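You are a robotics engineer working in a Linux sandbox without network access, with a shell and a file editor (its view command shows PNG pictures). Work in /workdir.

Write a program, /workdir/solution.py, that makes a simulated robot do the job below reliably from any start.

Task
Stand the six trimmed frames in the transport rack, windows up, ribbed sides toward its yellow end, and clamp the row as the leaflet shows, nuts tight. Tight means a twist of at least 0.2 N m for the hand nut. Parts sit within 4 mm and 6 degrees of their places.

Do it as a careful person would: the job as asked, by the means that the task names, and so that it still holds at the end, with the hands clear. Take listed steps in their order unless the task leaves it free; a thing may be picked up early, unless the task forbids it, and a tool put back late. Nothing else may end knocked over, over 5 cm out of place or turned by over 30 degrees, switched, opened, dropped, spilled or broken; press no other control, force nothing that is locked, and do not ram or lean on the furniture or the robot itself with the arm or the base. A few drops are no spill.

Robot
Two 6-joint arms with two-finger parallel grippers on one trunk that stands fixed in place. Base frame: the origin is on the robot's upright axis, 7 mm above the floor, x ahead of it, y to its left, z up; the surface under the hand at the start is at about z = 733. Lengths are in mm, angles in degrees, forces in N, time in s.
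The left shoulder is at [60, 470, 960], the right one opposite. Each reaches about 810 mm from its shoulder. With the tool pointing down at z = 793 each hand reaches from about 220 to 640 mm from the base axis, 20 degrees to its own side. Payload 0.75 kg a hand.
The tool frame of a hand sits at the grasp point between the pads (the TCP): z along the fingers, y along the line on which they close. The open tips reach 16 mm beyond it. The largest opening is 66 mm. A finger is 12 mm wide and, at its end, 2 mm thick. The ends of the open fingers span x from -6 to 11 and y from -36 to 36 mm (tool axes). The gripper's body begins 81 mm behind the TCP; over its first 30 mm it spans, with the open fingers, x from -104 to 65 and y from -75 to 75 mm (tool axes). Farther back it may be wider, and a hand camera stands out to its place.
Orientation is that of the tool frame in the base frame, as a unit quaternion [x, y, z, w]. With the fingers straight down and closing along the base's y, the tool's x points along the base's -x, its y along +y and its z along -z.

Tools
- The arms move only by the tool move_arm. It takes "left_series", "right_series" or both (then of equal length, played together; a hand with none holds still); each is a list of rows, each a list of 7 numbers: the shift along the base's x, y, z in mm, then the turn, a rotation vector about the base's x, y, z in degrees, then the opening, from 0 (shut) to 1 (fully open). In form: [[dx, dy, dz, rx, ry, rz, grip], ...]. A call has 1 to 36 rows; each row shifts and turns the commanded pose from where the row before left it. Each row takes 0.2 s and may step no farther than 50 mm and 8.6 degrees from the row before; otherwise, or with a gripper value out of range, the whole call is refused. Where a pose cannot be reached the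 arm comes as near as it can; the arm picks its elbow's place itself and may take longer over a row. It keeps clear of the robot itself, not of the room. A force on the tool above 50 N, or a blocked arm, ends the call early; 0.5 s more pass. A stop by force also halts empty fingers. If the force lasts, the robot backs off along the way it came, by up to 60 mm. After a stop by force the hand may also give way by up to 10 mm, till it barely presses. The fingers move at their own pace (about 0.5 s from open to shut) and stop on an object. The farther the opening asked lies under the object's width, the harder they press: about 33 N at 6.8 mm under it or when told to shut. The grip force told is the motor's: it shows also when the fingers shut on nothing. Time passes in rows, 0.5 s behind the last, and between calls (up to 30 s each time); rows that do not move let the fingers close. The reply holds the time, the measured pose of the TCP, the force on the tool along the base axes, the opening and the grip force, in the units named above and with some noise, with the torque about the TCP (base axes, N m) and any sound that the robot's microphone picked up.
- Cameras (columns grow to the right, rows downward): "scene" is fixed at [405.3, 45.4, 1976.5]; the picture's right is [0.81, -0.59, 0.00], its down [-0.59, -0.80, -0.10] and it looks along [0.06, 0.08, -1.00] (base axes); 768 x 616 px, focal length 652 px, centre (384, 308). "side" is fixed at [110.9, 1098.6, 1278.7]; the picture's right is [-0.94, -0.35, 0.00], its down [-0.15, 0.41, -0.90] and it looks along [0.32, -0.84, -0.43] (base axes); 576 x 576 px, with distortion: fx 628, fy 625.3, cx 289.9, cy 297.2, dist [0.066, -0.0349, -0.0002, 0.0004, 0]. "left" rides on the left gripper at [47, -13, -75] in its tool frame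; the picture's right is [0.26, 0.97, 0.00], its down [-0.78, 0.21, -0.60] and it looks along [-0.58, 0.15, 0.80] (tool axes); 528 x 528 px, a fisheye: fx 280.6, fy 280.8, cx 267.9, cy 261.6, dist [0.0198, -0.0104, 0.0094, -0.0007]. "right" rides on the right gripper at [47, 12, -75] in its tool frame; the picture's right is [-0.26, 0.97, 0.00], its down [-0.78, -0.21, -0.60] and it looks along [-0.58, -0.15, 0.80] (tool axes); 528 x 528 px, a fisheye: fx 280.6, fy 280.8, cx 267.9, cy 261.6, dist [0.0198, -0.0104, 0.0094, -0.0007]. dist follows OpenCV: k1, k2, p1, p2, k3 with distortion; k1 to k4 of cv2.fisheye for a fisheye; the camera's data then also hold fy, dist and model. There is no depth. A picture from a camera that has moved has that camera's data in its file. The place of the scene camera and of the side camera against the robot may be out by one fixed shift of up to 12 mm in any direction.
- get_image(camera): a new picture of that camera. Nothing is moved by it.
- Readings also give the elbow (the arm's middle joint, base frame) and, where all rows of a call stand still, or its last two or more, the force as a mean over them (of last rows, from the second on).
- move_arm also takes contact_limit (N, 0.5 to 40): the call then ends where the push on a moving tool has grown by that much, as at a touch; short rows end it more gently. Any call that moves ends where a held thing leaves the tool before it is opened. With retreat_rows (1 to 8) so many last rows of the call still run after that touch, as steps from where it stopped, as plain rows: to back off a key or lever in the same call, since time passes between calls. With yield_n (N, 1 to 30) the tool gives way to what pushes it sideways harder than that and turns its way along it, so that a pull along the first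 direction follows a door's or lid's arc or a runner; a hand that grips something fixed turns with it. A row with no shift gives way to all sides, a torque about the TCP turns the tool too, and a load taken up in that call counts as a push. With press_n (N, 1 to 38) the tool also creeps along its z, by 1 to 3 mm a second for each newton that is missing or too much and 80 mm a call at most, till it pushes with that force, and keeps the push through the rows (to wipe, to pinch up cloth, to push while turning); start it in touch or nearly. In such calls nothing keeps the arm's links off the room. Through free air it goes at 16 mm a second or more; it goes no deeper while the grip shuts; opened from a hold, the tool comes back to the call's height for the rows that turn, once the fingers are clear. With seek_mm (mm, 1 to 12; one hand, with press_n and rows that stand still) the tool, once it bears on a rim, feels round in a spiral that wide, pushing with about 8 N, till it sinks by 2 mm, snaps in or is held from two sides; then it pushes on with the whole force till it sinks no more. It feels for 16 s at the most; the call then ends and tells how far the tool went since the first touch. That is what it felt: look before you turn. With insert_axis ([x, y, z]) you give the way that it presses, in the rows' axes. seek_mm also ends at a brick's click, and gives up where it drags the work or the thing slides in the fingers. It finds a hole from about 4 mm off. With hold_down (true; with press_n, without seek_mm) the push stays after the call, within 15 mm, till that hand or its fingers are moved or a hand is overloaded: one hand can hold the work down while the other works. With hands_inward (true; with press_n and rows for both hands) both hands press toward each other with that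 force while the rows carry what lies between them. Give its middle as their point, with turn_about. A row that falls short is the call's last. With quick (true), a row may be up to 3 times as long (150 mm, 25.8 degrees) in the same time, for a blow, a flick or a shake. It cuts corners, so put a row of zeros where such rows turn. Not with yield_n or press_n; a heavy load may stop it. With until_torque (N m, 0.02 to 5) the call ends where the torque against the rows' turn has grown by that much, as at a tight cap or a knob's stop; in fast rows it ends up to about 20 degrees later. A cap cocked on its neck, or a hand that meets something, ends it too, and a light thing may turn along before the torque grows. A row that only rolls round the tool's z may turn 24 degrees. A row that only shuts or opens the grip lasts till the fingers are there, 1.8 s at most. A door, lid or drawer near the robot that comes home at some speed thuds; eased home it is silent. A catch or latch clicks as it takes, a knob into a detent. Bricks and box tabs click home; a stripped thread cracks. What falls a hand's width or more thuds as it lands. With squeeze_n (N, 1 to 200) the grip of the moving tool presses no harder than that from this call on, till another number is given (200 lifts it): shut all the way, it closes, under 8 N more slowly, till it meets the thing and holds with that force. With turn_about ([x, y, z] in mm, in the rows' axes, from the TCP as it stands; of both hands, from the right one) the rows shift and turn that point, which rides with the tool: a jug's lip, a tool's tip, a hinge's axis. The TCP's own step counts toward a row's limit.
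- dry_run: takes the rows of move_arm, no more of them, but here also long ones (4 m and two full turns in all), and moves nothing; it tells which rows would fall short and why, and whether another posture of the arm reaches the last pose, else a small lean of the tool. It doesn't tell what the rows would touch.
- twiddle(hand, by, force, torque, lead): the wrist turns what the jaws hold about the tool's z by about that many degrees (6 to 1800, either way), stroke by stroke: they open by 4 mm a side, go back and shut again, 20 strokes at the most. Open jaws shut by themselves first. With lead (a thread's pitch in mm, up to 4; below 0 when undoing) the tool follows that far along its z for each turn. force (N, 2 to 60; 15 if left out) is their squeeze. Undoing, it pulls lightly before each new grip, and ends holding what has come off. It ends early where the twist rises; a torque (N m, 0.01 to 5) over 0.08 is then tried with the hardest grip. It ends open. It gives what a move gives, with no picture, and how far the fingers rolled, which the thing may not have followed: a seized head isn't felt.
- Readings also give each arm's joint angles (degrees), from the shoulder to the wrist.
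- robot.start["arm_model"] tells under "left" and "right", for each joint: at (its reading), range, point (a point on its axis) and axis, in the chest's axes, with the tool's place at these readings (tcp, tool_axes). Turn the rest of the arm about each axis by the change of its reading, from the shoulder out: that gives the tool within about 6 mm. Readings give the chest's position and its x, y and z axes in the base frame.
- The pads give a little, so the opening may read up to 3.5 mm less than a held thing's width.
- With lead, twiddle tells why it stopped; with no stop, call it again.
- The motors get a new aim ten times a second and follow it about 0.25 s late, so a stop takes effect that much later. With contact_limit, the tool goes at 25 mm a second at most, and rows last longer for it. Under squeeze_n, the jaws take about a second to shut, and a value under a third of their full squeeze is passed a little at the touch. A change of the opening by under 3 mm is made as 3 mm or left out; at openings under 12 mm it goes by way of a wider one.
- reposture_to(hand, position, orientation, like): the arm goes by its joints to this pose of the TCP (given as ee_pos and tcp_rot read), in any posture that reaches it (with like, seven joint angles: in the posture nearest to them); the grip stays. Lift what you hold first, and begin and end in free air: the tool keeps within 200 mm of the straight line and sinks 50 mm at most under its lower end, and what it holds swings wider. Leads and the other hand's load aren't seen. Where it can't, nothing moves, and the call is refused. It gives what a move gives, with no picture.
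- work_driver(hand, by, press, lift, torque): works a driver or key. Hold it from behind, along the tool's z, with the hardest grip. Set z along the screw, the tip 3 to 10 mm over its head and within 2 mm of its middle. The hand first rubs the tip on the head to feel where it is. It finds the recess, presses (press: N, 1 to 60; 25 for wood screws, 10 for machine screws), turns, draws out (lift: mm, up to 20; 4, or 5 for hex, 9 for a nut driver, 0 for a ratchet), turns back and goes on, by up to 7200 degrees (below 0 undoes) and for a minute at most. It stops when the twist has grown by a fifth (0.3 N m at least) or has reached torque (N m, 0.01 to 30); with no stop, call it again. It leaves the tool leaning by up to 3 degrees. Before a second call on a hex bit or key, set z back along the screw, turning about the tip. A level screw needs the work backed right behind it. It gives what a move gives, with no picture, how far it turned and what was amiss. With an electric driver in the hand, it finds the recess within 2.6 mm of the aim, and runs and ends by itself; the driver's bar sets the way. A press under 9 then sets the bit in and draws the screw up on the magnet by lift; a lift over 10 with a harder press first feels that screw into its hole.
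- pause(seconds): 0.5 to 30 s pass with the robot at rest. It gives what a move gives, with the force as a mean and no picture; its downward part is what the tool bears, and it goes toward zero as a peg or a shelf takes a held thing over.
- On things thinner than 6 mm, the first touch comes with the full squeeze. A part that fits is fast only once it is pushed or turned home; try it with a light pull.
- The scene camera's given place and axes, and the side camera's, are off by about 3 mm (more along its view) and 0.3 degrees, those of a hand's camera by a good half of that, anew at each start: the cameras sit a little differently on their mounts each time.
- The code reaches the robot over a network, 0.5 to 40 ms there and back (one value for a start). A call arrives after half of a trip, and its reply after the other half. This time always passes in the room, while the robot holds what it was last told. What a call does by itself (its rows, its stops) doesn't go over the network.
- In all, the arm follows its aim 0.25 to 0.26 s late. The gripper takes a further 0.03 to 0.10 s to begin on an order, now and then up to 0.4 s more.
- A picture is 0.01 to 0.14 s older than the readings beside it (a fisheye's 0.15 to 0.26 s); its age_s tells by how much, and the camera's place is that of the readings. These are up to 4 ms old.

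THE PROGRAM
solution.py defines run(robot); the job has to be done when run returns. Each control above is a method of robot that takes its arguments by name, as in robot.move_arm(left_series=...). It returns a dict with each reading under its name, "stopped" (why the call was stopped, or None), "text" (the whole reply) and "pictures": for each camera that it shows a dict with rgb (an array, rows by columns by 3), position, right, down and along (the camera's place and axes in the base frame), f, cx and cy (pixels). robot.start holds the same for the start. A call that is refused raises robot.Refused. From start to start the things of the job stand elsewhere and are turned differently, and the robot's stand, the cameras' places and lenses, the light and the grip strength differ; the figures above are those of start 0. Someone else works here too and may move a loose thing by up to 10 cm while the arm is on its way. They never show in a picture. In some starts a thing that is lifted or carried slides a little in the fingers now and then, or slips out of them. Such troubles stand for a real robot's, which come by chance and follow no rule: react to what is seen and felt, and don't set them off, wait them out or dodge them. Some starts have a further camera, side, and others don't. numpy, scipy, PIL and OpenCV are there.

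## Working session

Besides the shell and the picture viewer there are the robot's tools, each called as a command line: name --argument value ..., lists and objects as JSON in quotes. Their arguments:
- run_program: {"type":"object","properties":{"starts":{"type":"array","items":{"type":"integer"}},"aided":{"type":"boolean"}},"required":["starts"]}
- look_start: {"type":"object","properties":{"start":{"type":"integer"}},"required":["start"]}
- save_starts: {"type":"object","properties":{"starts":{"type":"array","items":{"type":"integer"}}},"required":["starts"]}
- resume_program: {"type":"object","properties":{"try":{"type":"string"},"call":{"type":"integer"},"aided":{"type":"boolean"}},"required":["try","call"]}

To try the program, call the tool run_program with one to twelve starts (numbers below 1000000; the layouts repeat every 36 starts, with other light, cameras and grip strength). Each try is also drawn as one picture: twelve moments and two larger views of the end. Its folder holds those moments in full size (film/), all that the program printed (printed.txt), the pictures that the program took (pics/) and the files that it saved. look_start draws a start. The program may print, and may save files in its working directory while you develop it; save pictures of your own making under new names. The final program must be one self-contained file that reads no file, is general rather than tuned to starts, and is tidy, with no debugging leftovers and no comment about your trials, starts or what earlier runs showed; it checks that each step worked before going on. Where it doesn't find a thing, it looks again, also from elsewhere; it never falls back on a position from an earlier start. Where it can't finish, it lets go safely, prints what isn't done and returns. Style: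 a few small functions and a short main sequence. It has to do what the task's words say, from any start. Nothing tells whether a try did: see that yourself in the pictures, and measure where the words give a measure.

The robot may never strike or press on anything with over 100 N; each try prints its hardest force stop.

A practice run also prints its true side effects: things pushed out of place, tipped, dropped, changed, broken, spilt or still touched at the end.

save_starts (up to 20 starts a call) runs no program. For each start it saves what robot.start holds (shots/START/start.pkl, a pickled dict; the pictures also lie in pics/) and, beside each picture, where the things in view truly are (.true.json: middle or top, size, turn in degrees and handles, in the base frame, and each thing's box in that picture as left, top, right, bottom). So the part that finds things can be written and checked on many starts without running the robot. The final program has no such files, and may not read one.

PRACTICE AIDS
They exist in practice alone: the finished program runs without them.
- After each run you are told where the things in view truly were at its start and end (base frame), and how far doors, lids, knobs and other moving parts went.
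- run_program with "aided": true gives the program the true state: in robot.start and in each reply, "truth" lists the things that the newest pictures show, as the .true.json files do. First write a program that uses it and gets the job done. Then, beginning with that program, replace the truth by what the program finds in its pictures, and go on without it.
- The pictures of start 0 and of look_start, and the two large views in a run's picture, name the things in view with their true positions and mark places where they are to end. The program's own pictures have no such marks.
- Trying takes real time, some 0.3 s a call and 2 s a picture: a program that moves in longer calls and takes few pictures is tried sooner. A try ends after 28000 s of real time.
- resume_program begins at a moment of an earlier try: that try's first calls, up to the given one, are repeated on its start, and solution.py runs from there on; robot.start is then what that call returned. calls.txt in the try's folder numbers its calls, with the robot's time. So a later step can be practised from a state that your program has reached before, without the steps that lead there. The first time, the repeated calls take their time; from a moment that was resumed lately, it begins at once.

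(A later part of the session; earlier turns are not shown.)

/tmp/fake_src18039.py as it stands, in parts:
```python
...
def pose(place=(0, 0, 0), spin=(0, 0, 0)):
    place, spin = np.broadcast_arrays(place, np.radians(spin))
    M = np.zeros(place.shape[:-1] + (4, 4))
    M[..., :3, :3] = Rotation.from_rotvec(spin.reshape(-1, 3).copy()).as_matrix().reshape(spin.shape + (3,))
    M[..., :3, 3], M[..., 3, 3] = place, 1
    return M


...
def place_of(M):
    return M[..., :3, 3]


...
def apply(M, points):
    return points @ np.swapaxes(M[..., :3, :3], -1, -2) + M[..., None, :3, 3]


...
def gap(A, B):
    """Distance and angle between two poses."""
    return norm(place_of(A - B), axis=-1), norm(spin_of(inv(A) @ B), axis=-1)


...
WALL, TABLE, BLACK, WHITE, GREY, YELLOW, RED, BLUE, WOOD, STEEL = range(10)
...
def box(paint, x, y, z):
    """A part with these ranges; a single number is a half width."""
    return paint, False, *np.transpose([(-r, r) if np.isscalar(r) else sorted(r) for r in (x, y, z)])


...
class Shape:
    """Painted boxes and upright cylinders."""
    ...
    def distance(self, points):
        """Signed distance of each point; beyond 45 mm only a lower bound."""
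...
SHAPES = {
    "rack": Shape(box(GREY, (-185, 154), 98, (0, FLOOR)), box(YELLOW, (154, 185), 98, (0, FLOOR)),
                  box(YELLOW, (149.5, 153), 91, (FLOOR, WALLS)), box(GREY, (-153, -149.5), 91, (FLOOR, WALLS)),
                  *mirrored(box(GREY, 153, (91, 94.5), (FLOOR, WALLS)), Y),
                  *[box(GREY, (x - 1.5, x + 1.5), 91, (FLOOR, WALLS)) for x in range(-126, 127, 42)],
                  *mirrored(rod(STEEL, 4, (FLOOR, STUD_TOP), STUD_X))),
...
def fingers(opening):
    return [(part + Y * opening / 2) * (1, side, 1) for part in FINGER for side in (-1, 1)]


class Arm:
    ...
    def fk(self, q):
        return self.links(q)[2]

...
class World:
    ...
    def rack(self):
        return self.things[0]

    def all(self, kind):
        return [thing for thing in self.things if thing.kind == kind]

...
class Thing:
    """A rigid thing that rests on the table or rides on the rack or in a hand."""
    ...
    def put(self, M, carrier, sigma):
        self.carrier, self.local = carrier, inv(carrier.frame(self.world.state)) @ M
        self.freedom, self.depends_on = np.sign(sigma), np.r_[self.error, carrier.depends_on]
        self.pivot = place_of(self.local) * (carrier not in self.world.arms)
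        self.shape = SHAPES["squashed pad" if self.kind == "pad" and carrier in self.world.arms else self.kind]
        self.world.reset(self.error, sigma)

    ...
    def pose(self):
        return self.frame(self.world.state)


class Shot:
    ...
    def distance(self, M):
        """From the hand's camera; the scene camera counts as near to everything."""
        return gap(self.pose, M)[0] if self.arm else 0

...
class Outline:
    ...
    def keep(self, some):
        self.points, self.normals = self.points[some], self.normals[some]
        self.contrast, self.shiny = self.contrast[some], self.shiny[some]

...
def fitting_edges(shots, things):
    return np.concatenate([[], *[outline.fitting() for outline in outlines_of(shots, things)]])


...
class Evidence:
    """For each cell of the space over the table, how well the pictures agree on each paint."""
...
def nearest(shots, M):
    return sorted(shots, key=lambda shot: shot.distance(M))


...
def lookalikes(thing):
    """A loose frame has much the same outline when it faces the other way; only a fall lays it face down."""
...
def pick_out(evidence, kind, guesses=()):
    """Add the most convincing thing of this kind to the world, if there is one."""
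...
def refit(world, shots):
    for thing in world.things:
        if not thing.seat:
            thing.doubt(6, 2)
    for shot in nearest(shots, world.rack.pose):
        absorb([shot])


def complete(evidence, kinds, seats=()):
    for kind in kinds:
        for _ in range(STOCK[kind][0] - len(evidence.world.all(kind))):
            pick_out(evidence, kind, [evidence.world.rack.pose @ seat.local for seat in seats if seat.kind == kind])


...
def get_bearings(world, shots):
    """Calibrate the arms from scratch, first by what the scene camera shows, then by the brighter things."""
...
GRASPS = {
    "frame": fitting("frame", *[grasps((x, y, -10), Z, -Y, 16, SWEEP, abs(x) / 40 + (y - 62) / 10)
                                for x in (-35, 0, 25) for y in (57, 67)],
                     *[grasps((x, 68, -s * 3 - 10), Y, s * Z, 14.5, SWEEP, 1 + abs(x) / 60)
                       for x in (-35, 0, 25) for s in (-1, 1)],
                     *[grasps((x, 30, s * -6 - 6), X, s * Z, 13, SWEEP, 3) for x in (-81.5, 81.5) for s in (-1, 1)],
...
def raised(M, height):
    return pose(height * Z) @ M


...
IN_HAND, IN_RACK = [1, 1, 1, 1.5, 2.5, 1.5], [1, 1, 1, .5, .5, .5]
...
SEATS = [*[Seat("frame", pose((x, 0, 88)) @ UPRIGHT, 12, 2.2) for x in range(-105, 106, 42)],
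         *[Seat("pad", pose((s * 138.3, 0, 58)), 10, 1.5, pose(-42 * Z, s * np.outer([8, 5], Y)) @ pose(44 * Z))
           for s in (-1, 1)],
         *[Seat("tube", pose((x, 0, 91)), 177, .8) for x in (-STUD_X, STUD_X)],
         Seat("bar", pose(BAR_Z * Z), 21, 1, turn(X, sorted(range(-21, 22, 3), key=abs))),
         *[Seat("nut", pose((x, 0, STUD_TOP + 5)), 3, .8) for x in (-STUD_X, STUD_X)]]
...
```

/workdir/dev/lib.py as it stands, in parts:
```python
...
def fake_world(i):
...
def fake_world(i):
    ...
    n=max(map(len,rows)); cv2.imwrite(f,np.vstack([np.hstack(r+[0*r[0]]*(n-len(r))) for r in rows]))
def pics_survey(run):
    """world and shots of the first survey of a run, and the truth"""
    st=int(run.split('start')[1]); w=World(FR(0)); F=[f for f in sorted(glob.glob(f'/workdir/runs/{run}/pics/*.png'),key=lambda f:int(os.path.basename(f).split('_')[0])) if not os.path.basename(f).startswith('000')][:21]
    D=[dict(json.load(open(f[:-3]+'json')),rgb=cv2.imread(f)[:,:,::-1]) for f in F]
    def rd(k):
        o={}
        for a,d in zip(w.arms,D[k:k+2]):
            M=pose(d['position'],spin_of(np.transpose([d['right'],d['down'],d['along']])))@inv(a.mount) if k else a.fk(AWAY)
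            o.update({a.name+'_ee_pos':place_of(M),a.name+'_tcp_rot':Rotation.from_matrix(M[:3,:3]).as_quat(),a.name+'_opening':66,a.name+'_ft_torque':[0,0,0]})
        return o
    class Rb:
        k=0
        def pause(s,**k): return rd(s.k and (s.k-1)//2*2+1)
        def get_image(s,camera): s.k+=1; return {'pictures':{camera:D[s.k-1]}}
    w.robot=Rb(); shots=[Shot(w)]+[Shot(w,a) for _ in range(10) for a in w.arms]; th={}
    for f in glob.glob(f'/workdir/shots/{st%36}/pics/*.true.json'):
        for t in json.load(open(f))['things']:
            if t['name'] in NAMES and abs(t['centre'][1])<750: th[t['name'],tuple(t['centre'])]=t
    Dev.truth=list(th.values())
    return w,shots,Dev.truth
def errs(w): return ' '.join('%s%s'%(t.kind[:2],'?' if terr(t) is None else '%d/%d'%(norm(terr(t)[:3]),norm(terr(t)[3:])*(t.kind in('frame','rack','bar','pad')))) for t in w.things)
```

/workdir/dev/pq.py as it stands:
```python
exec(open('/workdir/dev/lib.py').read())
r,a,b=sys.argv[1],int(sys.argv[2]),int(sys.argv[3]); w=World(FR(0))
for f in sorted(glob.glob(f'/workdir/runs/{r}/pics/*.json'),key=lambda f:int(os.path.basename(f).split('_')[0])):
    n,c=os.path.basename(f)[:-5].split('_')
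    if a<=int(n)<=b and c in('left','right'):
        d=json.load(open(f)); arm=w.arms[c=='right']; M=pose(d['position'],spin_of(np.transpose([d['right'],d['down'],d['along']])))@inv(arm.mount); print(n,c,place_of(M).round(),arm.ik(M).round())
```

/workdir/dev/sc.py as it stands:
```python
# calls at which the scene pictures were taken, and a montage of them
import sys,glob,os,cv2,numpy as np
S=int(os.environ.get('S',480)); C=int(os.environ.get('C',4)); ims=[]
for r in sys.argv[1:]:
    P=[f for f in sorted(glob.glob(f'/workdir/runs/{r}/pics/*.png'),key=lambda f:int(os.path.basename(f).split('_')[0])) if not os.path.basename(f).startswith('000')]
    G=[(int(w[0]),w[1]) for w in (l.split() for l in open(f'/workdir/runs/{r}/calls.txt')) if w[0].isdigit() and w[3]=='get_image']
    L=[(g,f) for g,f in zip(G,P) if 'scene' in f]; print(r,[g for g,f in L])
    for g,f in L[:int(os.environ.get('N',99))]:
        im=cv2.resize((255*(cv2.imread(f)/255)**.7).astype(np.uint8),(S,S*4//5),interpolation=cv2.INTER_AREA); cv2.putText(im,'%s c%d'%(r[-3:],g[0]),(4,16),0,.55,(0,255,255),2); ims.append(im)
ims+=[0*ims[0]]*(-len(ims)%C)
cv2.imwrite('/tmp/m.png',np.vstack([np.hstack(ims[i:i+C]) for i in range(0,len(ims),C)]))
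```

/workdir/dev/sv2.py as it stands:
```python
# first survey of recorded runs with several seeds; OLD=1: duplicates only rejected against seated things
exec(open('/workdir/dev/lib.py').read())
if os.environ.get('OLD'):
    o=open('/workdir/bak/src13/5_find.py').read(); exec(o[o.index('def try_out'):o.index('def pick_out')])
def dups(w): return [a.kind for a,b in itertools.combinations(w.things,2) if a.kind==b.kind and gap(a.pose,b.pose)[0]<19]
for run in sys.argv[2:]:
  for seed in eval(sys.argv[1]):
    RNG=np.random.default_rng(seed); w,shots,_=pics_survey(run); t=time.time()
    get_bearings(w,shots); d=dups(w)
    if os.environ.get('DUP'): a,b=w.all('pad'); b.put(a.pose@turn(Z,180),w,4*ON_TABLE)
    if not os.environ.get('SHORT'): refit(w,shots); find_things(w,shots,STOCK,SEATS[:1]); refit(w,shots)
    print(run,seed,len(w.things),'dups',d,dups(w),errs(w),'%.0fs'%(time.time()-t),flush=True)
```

View /tmp/m.png

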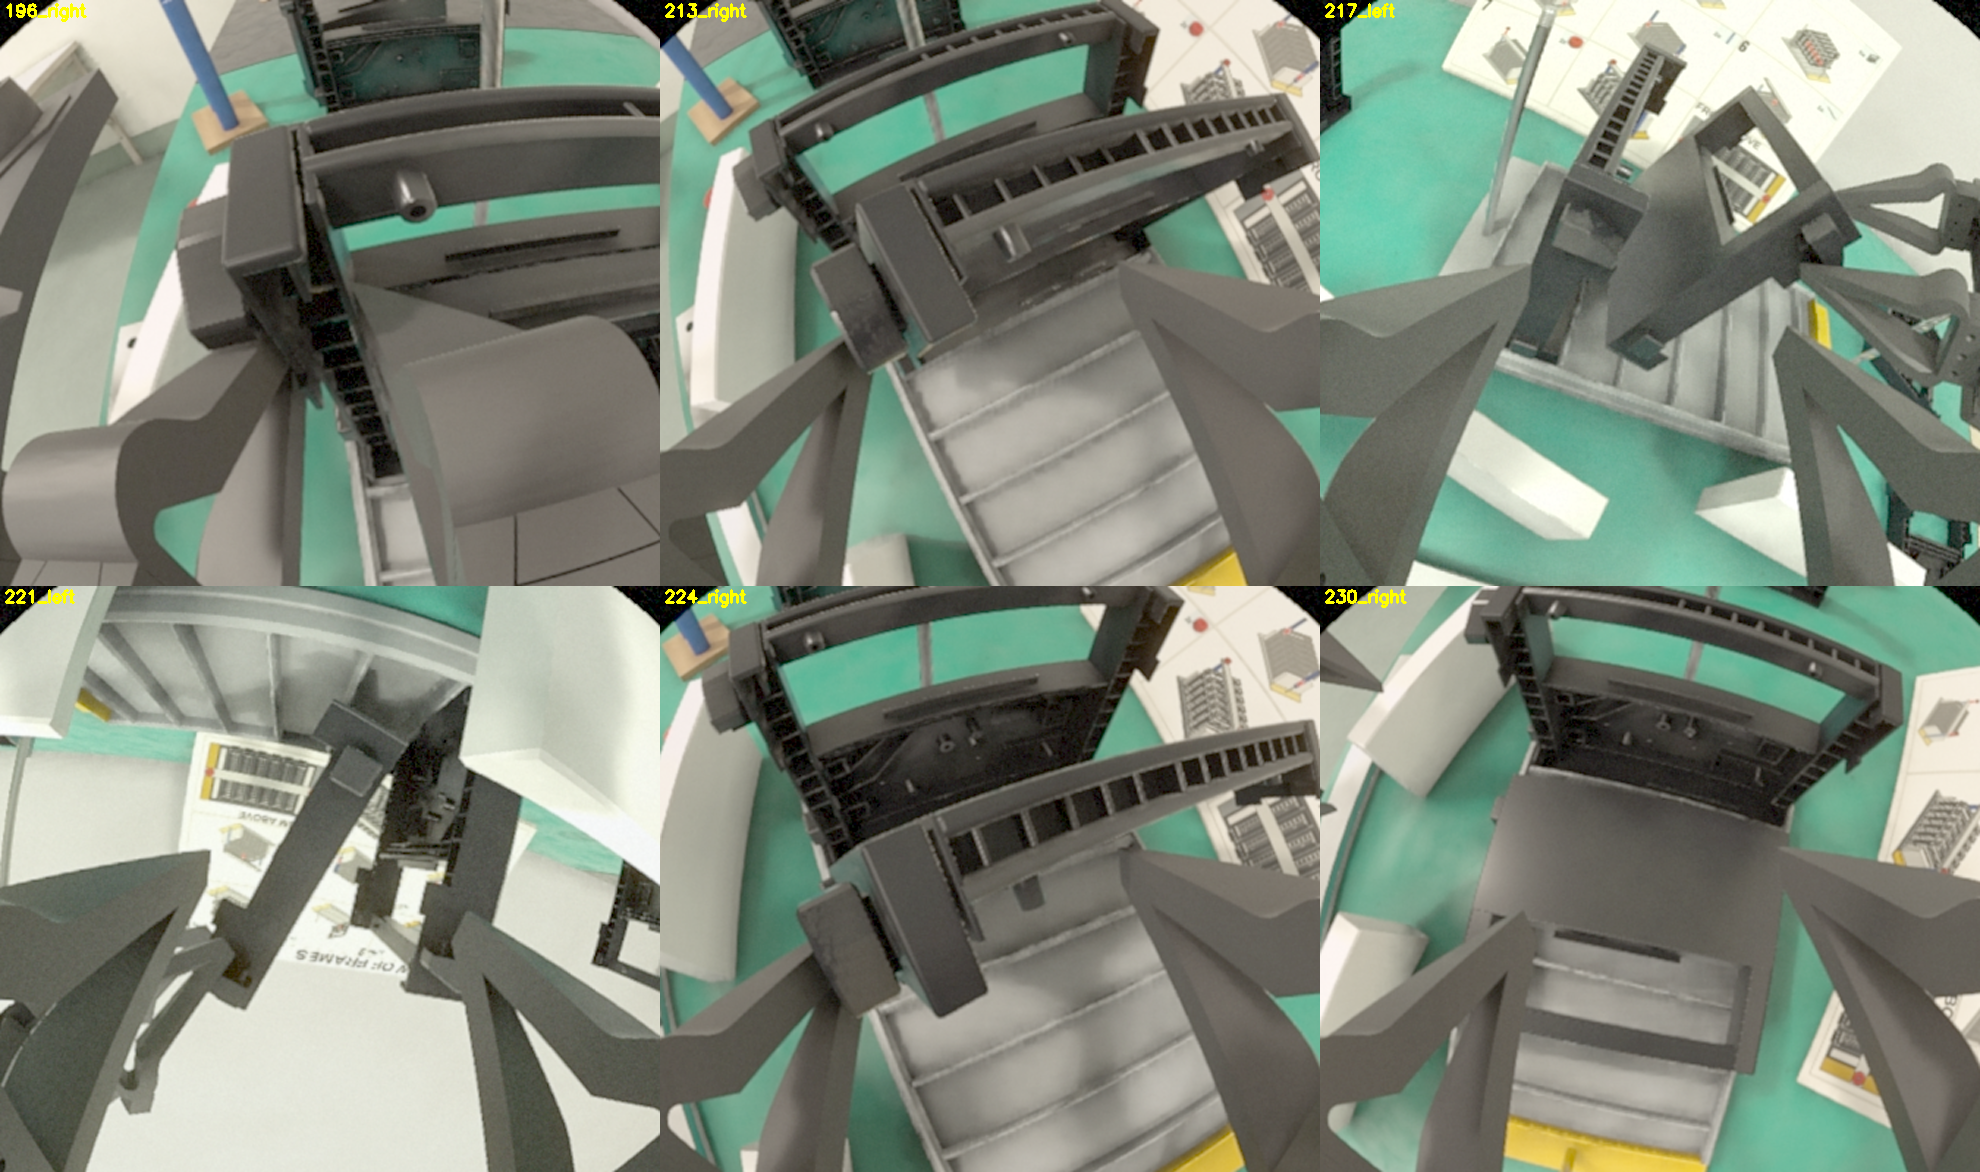

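```bash
cd /workdir; cat /tmp/a.txt /tmp/b.txt; cat dev/t15.py; cat src/exp9.py; cat > /tmp/g.py <<'E'
exec(open('/workdir/dev/lib.py').read())
lug=Shape(box(BLACK, (-102, -88), (53, 65.5), (-13, 7)), box(BLACK, (-102, -88), (53, 59), (7, 13)))
for M,wd,c in zip(*GRASPS['frame']):
    if wd==13 and M[0,1]>0:
        print(place_of(M@pose(9*Z)).round(),M[:3,2].round(2),'%.1f'%c,'lug',[round(lug.distance(apply(M,np.vstack(fingers(wd+s)))).min(),1) for s in (6,12,20)],'all',[round(SHAPES['frame'].distance(apply(M,np.vstack(fingers(wd+s)))).min(),1) for s in (6,12,20)])
E
python3 /tmp/g.py; python3 dev/pq.py 062_start568 196 213
```

```text
062_start557 0 16 dups [] [] ra9/0 le? ba1/0 pa2/0 pa1/0 bo2/0 nu3/0 nu1/0 tu3/0 tu2/0 fr4/0 fr2/0 fr2/0 fr2/0 fr3/0 fr3/0 42s
062_start557 1 16 dups [] [] ra9/0 le? ba1/0 pa2/0 pa1/0 bo2/0 nu3/0 nu1/0 tu3/0 tu2/0 fr4/0 fr2/0 fr2/0 fr2/0 fr3/0 fr3/0 43s
062_start558 0 16 dups [] [] ra3/0 le? ba1/0 pa1/0 pa1/0 bo1/0 nu1/0 nu2/0 tu1/0 tu1/0 fr1/0 fr2/0 fr0/0 fr1/0 fr1/0 fr1/0 47s
062_start558 1 16 dups [] [] ra3/0 le? ba1/0 pa1/0 pa1/0 bo1/0 nu1/0 nu2/0 tu1/0 tu1/0 fr2/0 fr1/0 fr0/0 fr1/0 fr1/0 fr1/0 43s
062_start559 0 16 dups [] [] ra3/0 ba2/0 pa2/0 pa1/0 bo4/0 nu4/0 nu3/0 le? tu5/0 tu3/0 fr5/0 fr4/0 fr2/0 fr3/0 fr3/0 fr4/0 42s
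062_start559 1 16 dups [] [] ra3/0 le? ba2/0 pa2/0 pa1/0 bo4/0 nu4/0 nu3/0 tu5/0 tu4/0 fr5/0 fr5/1 fr2/0 fr3/0 fr3/0 fr4/0 43s
062_start563 0 16 dups [] [] ra8/0 le? ba2/0 pa1/0 pa2/0 bo4/0 nu6/0 nu3/0 tu6/0 tu5/0 fr3/0 fr3/0 fr5/0 fr4/0 fr5/0 fr3/0 44s
062_start563 1 16 dups [] [] ra8/0 le? ba2/0 pa1/0 pa2/0 bo4/0 nu3/0 nu6/0 tu6/0 tu5/0 fr3/0 fr3/0 fr5/0 fr5/0 fr3/0 fr4/0 47s
062_start564 0 16 dups [] [] ra7/0 le? ba1/0 pa0/0 pa0/0 bo1/0 nu1/0 nu1/0 tu1/0 tu1/0 fr0/0 fr1/0 fr1/0 fr0/0 fr0/0 fr1/0 48s
062_start564 1 16 dups [] [] ra7/0 le? ba1/0 pa0/0 pa0/0 bo1/0 nu1/0 nu0/0 tu1/0 tu1/0 fr1/0 fr0/0 fr1/0 fr0/0 fr0/0 fr1/0 43s
062_start565 0 16 dups [] [] ra10/0 le? ba2/0 pa1/0 pa1/0 bo2/0 nu2/0 nu3/0 tu2/0 tu1/0 fr3/0 fr2/0 fr2/0 fr3/0 fr2/0 fr2/0 42s
062_start565 1 16 dups [] [] ra10/0 le? ba2/0 pa1/0 pa1/0 bo2/0 nu2/0 nu3/0 tu1/0 tu2/0 fr3/0 fr2/0 fr2/0 fr3/0 fr2/0 fr2/0 42s
exec(open('/workdir/dev/lib.py').read())
for st in(14,34):
  w=fake_world(st); t=max(w.all('frame'),key=lambda t:t.pose[0,3]-1000*(t.pose[2,1]>.5)); a=w.arms[1]; print(t.pose[:3].round(2).tolist(),[(x.kind,place_of(x.pose).round()) for x in w.things if norm(place_of(x.pose-t.pose))<400]); sp=Space(a,t,AWAY)
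  from collections import Counter
  print(Counter(tuple(place_of(g@pose(9*Z)).round().astype(int).tolist()) for g in GRASPS['frame'][0]))
  for p,c,wd in(((0,68,-7),Y,19),((0,-74,16),Y,4),((81.5,37,0),X,13),((-81.5,37,0),X,13),((81.5,25,0),X,13),((-81.5,25,0),X,13),((87,32,15),X,4),((-87,32,15),X,4),((-87,50,13),X,4)):
    o=[]
    for tilt in range(-60,61,10):
      for lean in range(-30,31,6):
        for g in grasps(p,c,-Z,wd,[tilt],0,[lean]):
          T=t.pose@g[0]; s=strain(a.ik(np.array([T@BACK_OFF,T,raised(T,45)])))
          if np.isfinite(s): o.append((abs(lean),tilt,round(float(s),1),bool(fitting('frame',[g])),round(float(sp.room(T,wd)))))
    print(p,sorted(o)[:5])
def run(robot):
    w=World(robot); a=w.arms[0]; T={}
    for c in ('scene','left'):
        for t in robot.get_image(camera=c)['truth']: T[t['name'],tuple(t['centre'])]=t
    T=[t for t in T.values() if t['name'] in NAMES]; R=true_pose([t for t in T if 'rack' in t['name']][0])[1]
    print('tool',place_of(inv(R)@a.tool).round(),(inv(R)@a.tool)[:3,:3].T.round(2).tolist(),a.q.round(),a.opening)
    for t in T:
        k,M=true_pose(t)
        if k in('frame','pad') and gap(M,a.tool)[0]<300: print(k,apply(inv(R),np.array([t['centre']]))[0].round(),{k:v for k,v in t.items() if k not in('name','centre','box')})
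[-82.  30.   0.] [ 0.   -0.5  -0.87] 3.2 lug [np.float64(1.6), np.float64(1.6), np.float64(1.6)] all [np.float64(1.6), np.float64(1.6), np.float64(1.6)]
[-82.  30.   0.] [ 0.   -0.34 -0.94] 3.1 lug [np.float64(5.0), np.float64(5.0), np.float64(5.0)] all [np.float64(3.0), np.float64(5.0), np.float64(5.0)]
[-82.  30.   0.] [ 0.   -0.17 -0.98] 3.0 lug [np.float64(7.4), np.float64(7.4), np.float64(7.4)] all [np.float64(3.0), np.float64(6.0), np.float64(7.4)]
[-82.  30.   0.] [ 0. -0. -1.] 3.0 lug [np.float64(10.8), np.float64(10.8), np.float64(10.8)] all [np.float64(3.0), np.float64(6.0), np.float64(8.2)]
[-82.  30.   0.] [ 0.    0.17 -0.98] 3.0 lug [np.float64(13.7), np.float64(13.7), np.float64(13.7)] all [np.float64(3.0), np.float64(6.0), np.float64(6.4)]
[-82.  30.   0.] [ 0.    0.34 -0.94] 3.1 lug [np.float64(15.0), np.float64(15.0), np.float64(15.0)] all [np.float64(3.0), np.float64(3.7), np.float64(3.7)]
[-82.  30.   0.] [ 0.    0.5  -0.87] 3.2 lug [np.float64(14.3), np.float64(14.3), np.float64(14.3)] all [np.float64(2.1), np.float64(2.1), np.float64(2.1)]
[-82.  30. -12.] [-0.    0.34  0.94] 3.1 lug [np.float64(15.0), np.float64(15.0), np.float64(15.0)] all [np.float64(2.3), np.float64(2.3), np.float64(2.3)]
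[-82.  30. -12.] [-0.    0.17  0.98] 3.0 lug [np.float64(15.1), np.float64(15.1), np.float64(15.1)] all [np.float64(3.0), np.float64(5.2), np.float64(5.2)]
[-82.  30. -12.] [0. 0. 1.] 3.0 lug [np.float64(14.3), np.float64(14.3), np.float64(14.3)] all [np.float64(3.0), np.float64(6.0), np.float64(6.7)]
[-82.  30. -12.] [ 0.   -0.17  0.98] 3.0 lug [np.float64(12.5), np.float64(12.5), np.float64(12.5)] all [np.float64(3.0), np.float64(6.0), np.float64(8.6)]
[-82.  30. -12.] [ 0.   -0.34  0.94] 3.1 lug [np.float64(10.2), np.float64(10.2), np.float64(10.2)] all [np.float64(3.0), np.float64(6.0), np.float64(9.1)]
[-82.  30. -12.] [ 0.   -0.5   0.87] 3.2 lug [np.float64(7.8), np.float64(7.8), np.float64(7.8)] all [np.float64(3.0), np.float64(6.0), np.float64(7.8)]
[-82.  30. -12.] [ 0.   -0.64  0.77] 3.3 lug [np.float64(4.2), np.float64(4.2), np.float64(4.2)] all [np.float64(3.0), np.float64(3.9), np.float64(3.9)]
[82. 30.  0.] [ 0.   -0.77 -0.64] 3.5 lug [np.float64(132.8), np.float64(129.8), np.float64(125.9)] all [np.float64(2.1), np.float64(2.1), np.float64(2.1)]
[82. 30.  0.] [ 0.   -0.64 -0.77] 3.3 lug [np.float64(133.3), np.float64(130.3), np.float64(126.4)] all [np.float64(3.0), np.float64(6.0), np.float64(6.5)]
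[82. 30.  0.] [ 0.   -0.5  -0.87] 3.2 lug [np.float64(134.0), np.float64(131.1), np.float64(127.2)] all [np.float64(3.0), np.float64(6.0), np.float64(9.5)]
[82. 30.  0.] [ 0.   -0.34 -0.94] 3.1 lug [np.float64(135.0), np.float64(132.1), np.float64(128.2)] all [np.float64(3.0), np.float64(6.0), np.float64(10.0)]
[82. 30.  0.] [ 0.   -0.17 -0.98] 3.0 lug [np.float64(136.5), np.float64(133.6), np.float64(129.8)] all [np.float64(3.0), np.float64(6.0), np.float64(10.0)]
[82. 30.  0.] [ 0. -0. -1.] 3.0 lug [np.float64(138.2), np.float64(135.4), np.float64(131.6)] all [np.float64(3.0), np.float64(6.0), np.float64(8.2)]
[82. 30.  0.] [ 0.    0.17 -0.98] 3.0 lug [np.float64(139.6), np.float64(136.8), np.float64(133.1)] all [np.float64(3.0), np.float64(6.0), np.float64(6.4)]
[82. 30.  0.] [ 0.    0.34 -0.94] 3.1 lug [np.float64(141.2), np.float64(138.4), np.float64(134.7)] all [np.float64(3.0), np.float64(3.7), np.float64(3.7)]
[82. 30.  0.] [ 0.    0.5  -0.87] 3.2 lug [np.float64(143.0), np.float64(140.2), np.float64(136.6)] all [np.float64(2.1), np.float64(2.1), np.float64(2.1)]
[ 82.  30. -12.] [-0.    0.34  0.94] 3.1 lug [np.float64(145.8), np.float64(143.1), np.float64(139.5)] all [np.float64(2.3), np.float64(2.3), np.float64(2.3)]
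[ 82.  30. -12.] [-0.    0.17  0.98] 3.0 lug [np.float64(144.2), np.float64(141.5), np.float64(137.9)] all [np.float64(3.0), np.float64(5.2), np.float64(5.2)]
[ 82.  30. -12.] [0. 0. 1.] 3.0 lug [np.float64(142.5), np.float64(139.7), np.float64(136.1)] all [np.float64(3.0), np.float64(6.0), np.float64(6.7)]
[ 82.  30. -12.] [ 0.   -0.17  0.98] 3.0 lug [np.float64(140.3), np.float64(137.5), np.float64(133.8)] all [np.float64(3.0), np.float64(6.0), np.float64(8.6)]
[ 82.  30. -12.] [ 0.   -0.34  0.94] 3.1 lug [np.float64(138.2), np.float64(135.4), np.float64(131.6)] all [np.float64(3.0), np.float64(6.0), np.float64(9.1)]
[ 82.  30. -12.] [ 0.   -0.5   0.87] 3.2 lug [np.float64(136.5), np.float64(133.6), np.float64(129.8)] all [np.float64(3.0), np.float64(6.0), np.float64(8.2)]
[ 82.  30. -12.] [ 0.   -0.64  0.77] 3.3 lug [np.float64(135.2), np.float64(132.3), np.float64(128.4)] all [np.float64(3.0), np.float64(3.9), np.float64(3.9)]
196 right [476.   8. 898.] [36. 43. 77. 80. 45. 74.]
213 right [509. -60. 924.] [ 35.  31.  86.  53.  30. 101.]
```

```bash
cd /workdir && ls runs | grep -E "530" ; ls runs/060_start530/pics | grep scene.png | tr '\n' ' '; ls runs/062_start568/pics | grep scene.png | tr '\n' ' '; python3 - <<'E'
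import re
s=open('/workdir/dev/lib.py').read()
s=s.replace("def pics_survey(run):","def pics_survey(run,nth=0):").replace("if not os.path.basename(f).startswith('000')][:21]","if not os.path.basename(f).startswith('000')]; F=F[[k for k,f in enumerate(F) if 'scene' in f][nth]:][:21]")
open('/workdir/dev/lib.py','w').write(s)
E
cat > dev/sv3.py <<'E'
# a later survey with a toppled frame on the rack
exec(open('/workdir/dev/lib.py').read())
run,seated=sys.argv[1],int(sys.argv[2])
for nth in eval(sys.argv[3]):
    RNG=np.random.default_rng(nth); w,shots,_=pics_survey(run,nth)
    get_bearings(w,shots); w.setbacks=1
    for s in SEATS[:seated]: t=Thing(w,'frame',w.rack.pose@s.local,IN_RACK); t.put(t.pose,w.rack,IN_RACK); t.seat=s
    refit(w,shots); keep=list(w.things),w.state.copy(),w.cov.copy(); ev=Evidence(shots)
    for TOPPLED in eval(sys.argv[4]):
        w.things,w.state,w.cov=list(keep[0]),keep[1].copy(),keep[2].copy()
        complete(ev,['frame'],SEATS[seated:seated+1])
        for t in [t for t in w.all('frame') if not t.seat]: w.things.remove(t); pick_out(ev,'frame',lookalikes(t))
        complete(ev,['frame'],SEATS[seated:seated+1]); refit(w,shots)
        t=min((t for t in w.all('frame') if not t.seat),key=lambda t:gap(t.pose,w.rack.pose)[0]); L=inv(w.rack.pose)@t.pose
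        print(run,nth,TOPPLED,len(w.all('frame')),place_of(L).round(),L[:3,1].round(2),L[:3,2].round(2),'fit %.2f'%fitting_edges(nearest(shots,t.pose)[:10],[t]).mean(),errs(w).split(' fr',1)[1],flush=True)
E
sleep 200; cat /tmp/a.txt /tmp/b.txt | cut -c1-160; pgrep -f sv2.py
```

```text
060_start530
061_start530
000_scene.png 006_scene.png 1070_scene.png 1228_scene.png 1389_scene.png 1540_scene.png 1713_scene.png 362_scene.png 609_scene.png 741_scene.png 874_scene.png 000_scene.png 006_scene.png 1448_scene.png 239_scene.png 333_scene.png 428_scene.png 523_scene.png 618_scene.png 062_start557 0 16 dups [] [] ra9/0 le? ba1/0 pa2/0 pa1/0 bo2/0 nu3/0 nu1/0 tu3/0 tu2/0 fr4/0 fr2/0 fr2/0 fr2/0 fr3/0 fr3/0 42s
062_start557 1 16 dups [] [] ra9/0 le? ba1/0 pa2/0 pa1/0 bo2/0 nu3/0 nu1/0 tu3/0 tu2/0 fr4/0 fr2/0 fr2/0 fr2/0 fr3/0 fr3/0 43s
062_start558 0 16 dups [] [] ra3/0 le? ba1/0 pa1/0 pa1/0 bo1/0 nu1/0 nu2/0 tu1/0 tu1/0 fr1/0 fr2/0 fr0/0 fr1/0 fr1/0 fr1/0 47s
062_start558 1 16 dups [] [] ra3/0 le? ba1/0 pa1/0 pa1/0 bo1/0 nu1/0 nu2/0 tu1/0 tu1/0 fr2/0 fr1/0 fr0/0 fr1/0 fr1/0 fr1/0 43s
062_start559 0 16 dups [] [] ra3/0 ba2/0 pa2/0 pa1/0 bo4/0 nu4/0 nu3/0 le? tu5/0 tu3/0 fr5/0 fr4/0 fr2/0 fr3/0 fr3/0 fr4/0 42s
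062_start559 1 16 dups [] [] ra3/0 le? ba2/0 pa2/0 pa1/0 bo4/0 nu4/0 nu3/0 tu5/0 tu4/0 fr5/0 fr5/1 fr2/0 fr3/0 fr3/0 fr4/0 43s
062_start560 0 16 dups [] [] ra11/0 le26/0 ba2/0 pa1/0 pa2/0 bo5/0 nu3/0 nu2/0 tu5/0 tu5/0 fr2/0 fr4/0 fr2/0 fr3/0 fr4/0 fr4/0 47s
062_start560 1 16 dups [] [] ra11/0 le26/0 ba2/0 pa1/0 pa2/0 bo5/0 nu3/0 nu2/0 tu5/0 tu5/0 fr2/0 fr4/0 fr2/0 fr3/0 fr4/0 fr4/0 46s
062_start561 0 16 dups [] [] ra5/0 le? ba1/0 pa1/0 pa0/0 bo2/0 nu3/0 nu2/0 tu2/0 tu2/0 fr1/0 fr1/0 fr2/0 fr1/0 fr3/0 fr2/0 43s
062_start561 1 16 dups [] [] ra5/0 le? ba1/0 pa1/0 pa0/0 bo2/0 nu3/0 nu2/0 tu2/0 tu2/0 fr1/0 fr1/0 fr3/0 fr2/0 fr1/0 fr2/0 41s
062_start562 0 16 dups [] [] ra6/0 le? ba1/0 pa1/0 pa1/0 bo1/0 nu1/0 nu1/0 tu1/0 tu1/0 fr1/0 fr0/0 fr1/0 fr1/0 fr1/0 fr0/0 41s
062_start562 1 16 dups [] [] ra6/0 le? ba1/0 pa1/0 pa1/0 bo1/0 nu1/0 nu1/0 tu1/0 tu1/0 fr1/0 fr0/0 fr1/0 fr1/0 fr1/0 fr0/0 44s
062_start563 0 16 dups [] [] ra8/0 le? ba2/0 pa1/0 pa2/0 bo4/0 nu6/0 nu3/0 tu6/0 tu5/0 fr3/0 fr3/0 fr5/0 fr4/0 fr5/0 fr3/0 44s
062_start563 1 16 dups [] [] ra8/0 le? ba2/0 pa1/0 pa2/0 bo4/0 nu3/0 nu6/0 tu6/0 tu5/0 fr3/0 fr3/0 fr5/0 fr5/0 fr3/0 fr4/0 47s
062_start564 0 16 dups [] [] ra7/0 le? ba1/0 pa0/0 pa0/0 bo1/0 nu1/0 nu1/0 tu1/0 tu1/0 fr0/0 fr1/0 fr1/0 fr0/0 fr0/0 fr1/0 48s
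062_start564 1 16 dups [] [] ra7/0 le? ba1/0 pa0/0 pa0/0 bo1/0 nu1/0 nu0/0 tu1/0 tu1/0 fr1/0 fr0/0 fr1/0 fr0/0 fr0/0 fr1/0 43s
062_start565 0 16 dups [] [] ra10/0 le? ba2/0 pa1/0 pa1/0 bo2/0 nu2/0 nu3/0 tu2/0 tu1/0 fr3/0 fr2/0 fr2/0 fr3/0 fr2/0 fr2/0 42s
062_start565 1 16 dups [] [] ra10/0 le? ba2/0 pa1/0 pa1/0 bo2/0 nu2/0 nu3/0 tu1/0 tu2/0 fr3/0 fr2/0 fr2/0 fr3/0 fr2/0 fr2/0 42s
062_start566 0 16 dups [] [] ra4/0 le? ba3/0 pa2/0 pa2/0 bo3/0 nu4/0 nu2/0 tu3/0 tu3/0 fr2/0 fr3/0 fr1/0 fr3/1 fr3/0 fr3/0 49s
062_start566 1 16 dups [] [] ra4/0 le? ba3/0 pa2/0 pa2/0 bo3/0 nu4/0 nu2/0 tu3/0 tu3/0 fr3/0 fr2/0 fr1/0 fr3/0 fr3/1 fr3/0 49s
062_start567 0 16 dups [] [] ra9/0 le? ba2/0 pa2/0 pa1/0 bo4/0 nu4/0 nu4/0 tu3/0 tu4/0 fr1/0 fr2/0 fr4/0 fr3/0 fr3/0 fr5/0 41s
062_start567 1 16 dups [] [] ra9/0 le? ba1/0 pa1/0 bo4/0 nu4/0 nu4/0 pa2/0 tu4/0 tu3/0 fr1/0 fr2/0 fr4/0 fr3/0 fr3/0 fr5/0 42s
062_start568 0 16 dups [] [] ra3/0 le? ba1/0 pa1/0 pa1/0 bo1/0 tu2/0 tu1/0 nu1/0 nu1/0 fr1/0 fr3/0 fr2/0 fr1/0 fr0/0 fr2/0 43s
18039
```

```bash
cd /workdir && (timeout 400 python3 dev/sv3.py 062_start568 1 "[1,2,3,4]" "[(180,24),(179,18)]" > /tmp/c.txt 2>&1 & python3 dev/sc.py 060_start530; wait); cat /tmp/c.txt
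```

```text
060_start530 [(5, '9.4'), (320, '622.8'), (556, '1157.2'), (685, '1409.1'), (815, '1669.6'), (1007, '2074.7'), (1163, '2382.7'), (1322, '2697.3'), (1471, '3007.8'), (1642, '3381.8')]
062_start568 1 (180, 24) 6 [ 4.  1. 42.] [ 1.    0.04 -0.  ] [-0.  0. -1.] fit 0.49 ? fr0/0 fr2/0 fr? fr2/0 fr2/0
062_start568 1 (179, 18) 6 [ 6.  1. 39.] [0.99 0.04 0.11] [ 0.11 -0.01 -0.99] fit 0.72 ? fr0/0 fr2/0 fr2/0 fr? fr2/0
062_start568 2 (180, 24) 6 [ 4.  1. 42.] [ 1.    0.05 -0.  ] [-0.  0. -1.] fit 0.44 ? fr0/0 fr1/0 fr2/0 fr2/0 fr?
062_start568 2 (179, 18) 6 [ 6.  1. 39.] [0.99 0.04 0.11] [ 0.11 -0.   -0.99] fit 0.71 ? fr0/0 fr2/0 fr2/0 fr1/0 fr?
062_start568 3 (180, 24) 6 [ 4.  1. 42.] [ 1.    0.05 -0.  ] [-0.  0. -1.] fit 0.49 ? fr0/0 fr2/0 fr2/0 fr2/0 fr?
062_start568 3 (179, 18) 6 [ 6.  1. 39.] [0.99 0.04 0.1 ] [ 0.1  -0.01 -0.99] fit 0.71 ? fr0/0 fr2/0 fr2/0 fr2/0 fr?
062_start568 4 (180, 24) 6 [ 4.  1. 42.] [ 1.    0.04 -0.  ] [-0.  0. -1.] fit 0.46 ? fr0/0 fr2/0 fr2/0 fr2/0 fr?
062_start568 4 (179, 18) 6 [ 6.  1. 39.] [0.99 0.04 0.11] [ 0.11 -0.01 -0.99] fit 0.69 ? fr0/0 fr2/0 fr2/0 fr2/0 fr?
```

View /tmp/m.png

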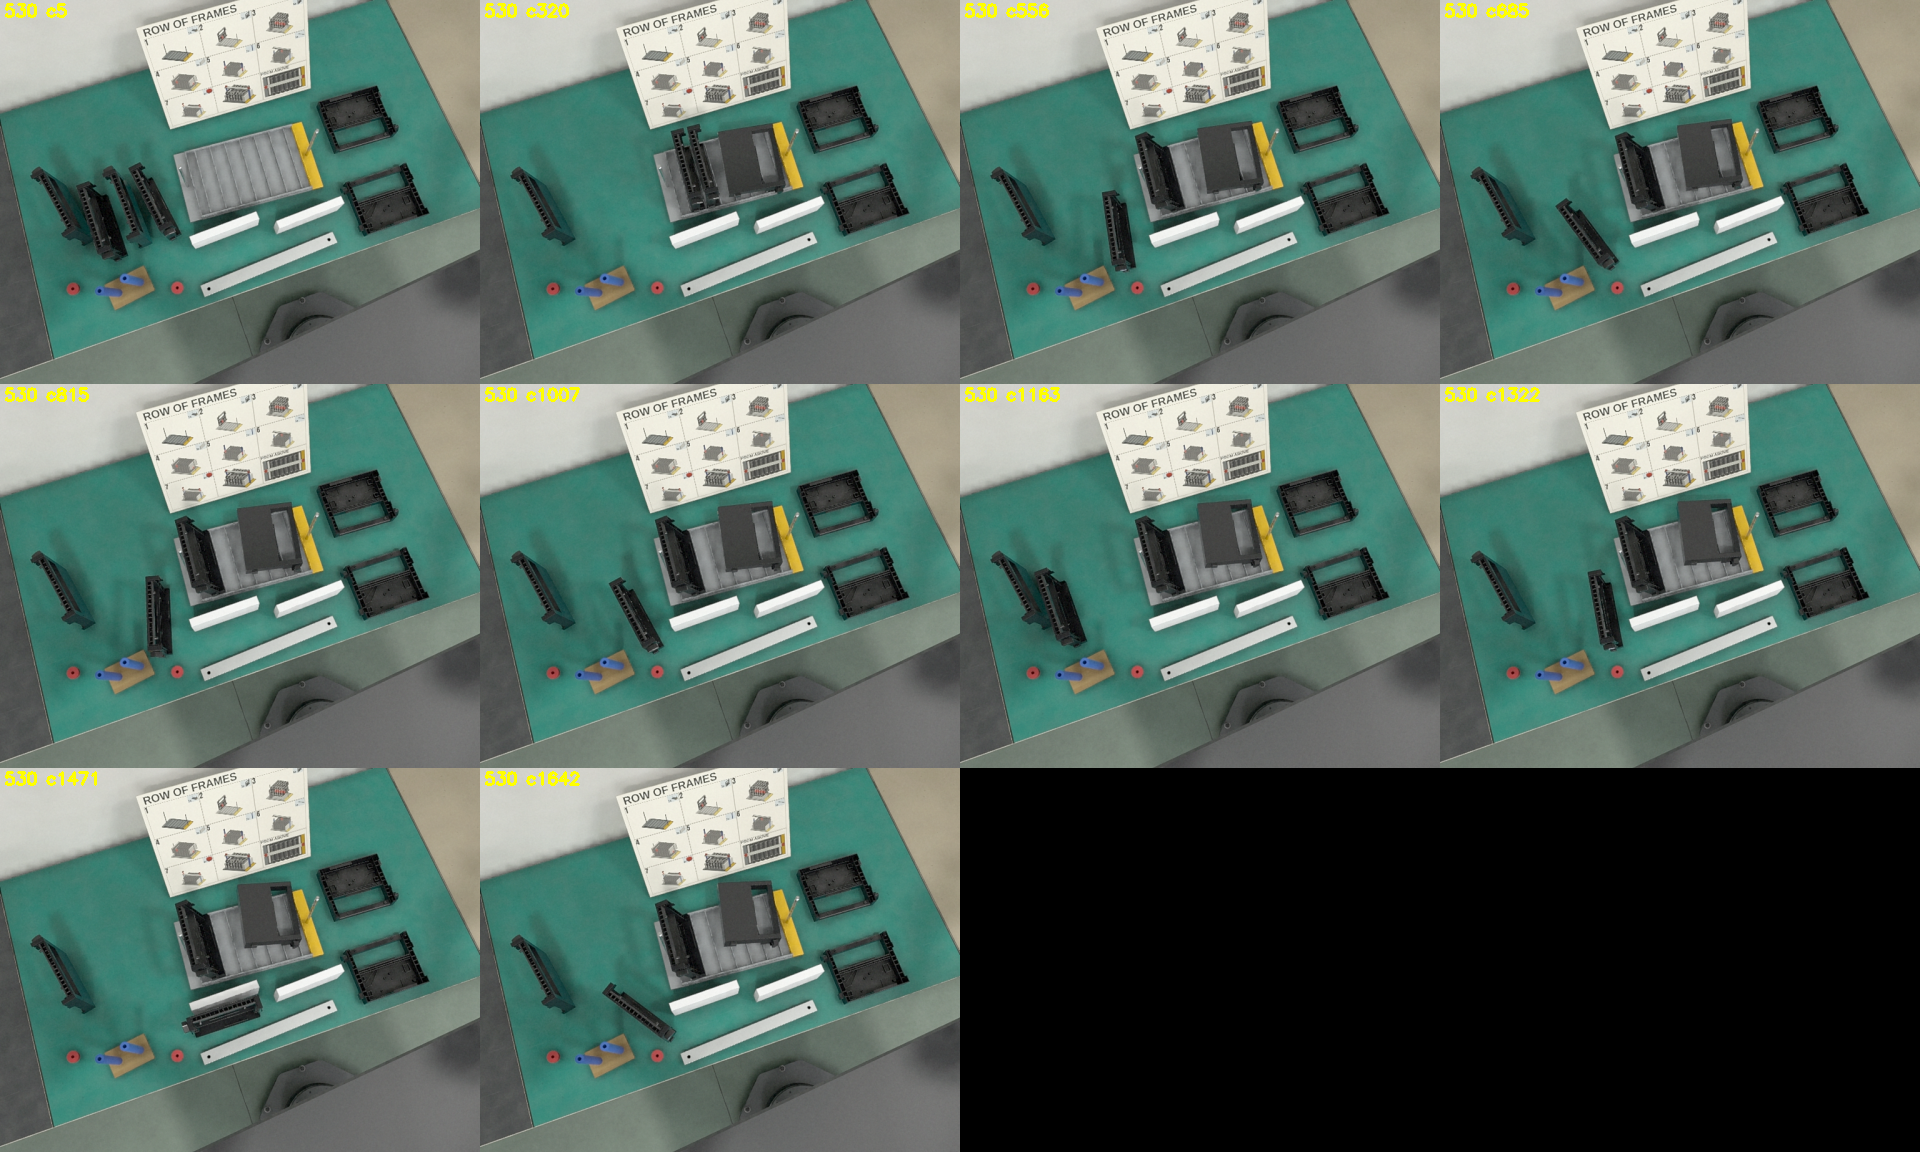

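```bash
cd /workdir && (timeout 300 python3 dev/sv3.py 062_start568 1 "[1,2]" "[(177,19)]" > /tmp/c.txt 2>&1 & timeout 300 python3 dev/sv3.py 060_start530 1 "[2,3]" "[(180,24),(177,19)]" > /tmp/d.txt 2>&1 ; wait); cat /tmp/c.txt /tmp/d.txt; python3 - <<'E'
exec(open('/workdir/dev/lib.py').read())
w=fake_world(568%36); a=w.arms[1]; T=a.fk(np.array([36,43,77,80,45,74.])); L=inv(raised(w.rack.pose@SEATS[1].local,22))@T@pose(9*Z); print(L.round(2))
E
```

```text
062_start568 1 (177, 19) 6 [ 6.  1. 39.] [0.99 0.04 0.11] [ 0.11 -0.01 -0.99] fit 0.72 ? fr0/0 fr2/0 fr? fr2/0 fr2/0
062_start568 2 (177, 19) 6 [ 6.  1. 39.] [0.99 0.04 0.11] [ 0.11 -0.   -0.99] fit 0.72 ? fr0/0 fr1/0 fr2/0 fr2/0 fr?
060_start530 2 (180, 24) 6 [63. 11. 42.] [ 0.99 -0.12  0.  ] [ 0. -0. -1.] fit 0.75 ? fr2/0 fr1/0 fr? fr? fr3/0
060_start530 2 (177, 19) 6 [64. 11. 42.] [ 0.99 -0.12  0.  ] [ 0.   -0.01 -1.  ] fit 0.75 ? fr2/0 fr1/0 fr? fr? fr3/0
060_start530 3 (180, 24) 6 [64. 18. 42.] [ 0.99 -0.13 -0.  ] [-0. -0. -1.] fit 0.72 ? fr1/0 fr2/0 fr? fr? fr3/0
060_start530 3 (177, 19) 6 [64. 18. 42.] [ 0.99 -0.12 -0.03] [-0.03 -0.02 -1.  ] fit 0.76 ? fr2/0 fr1/0 fr? fr? fr3/0
[[  0.02   1.     0.04 -66.45]
 [  0.89  -0.    -0.46  37.81]
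 [ -0.46   0.04  -0.89   8.26]
 [  0.     0.     0.     1.  ]]
```

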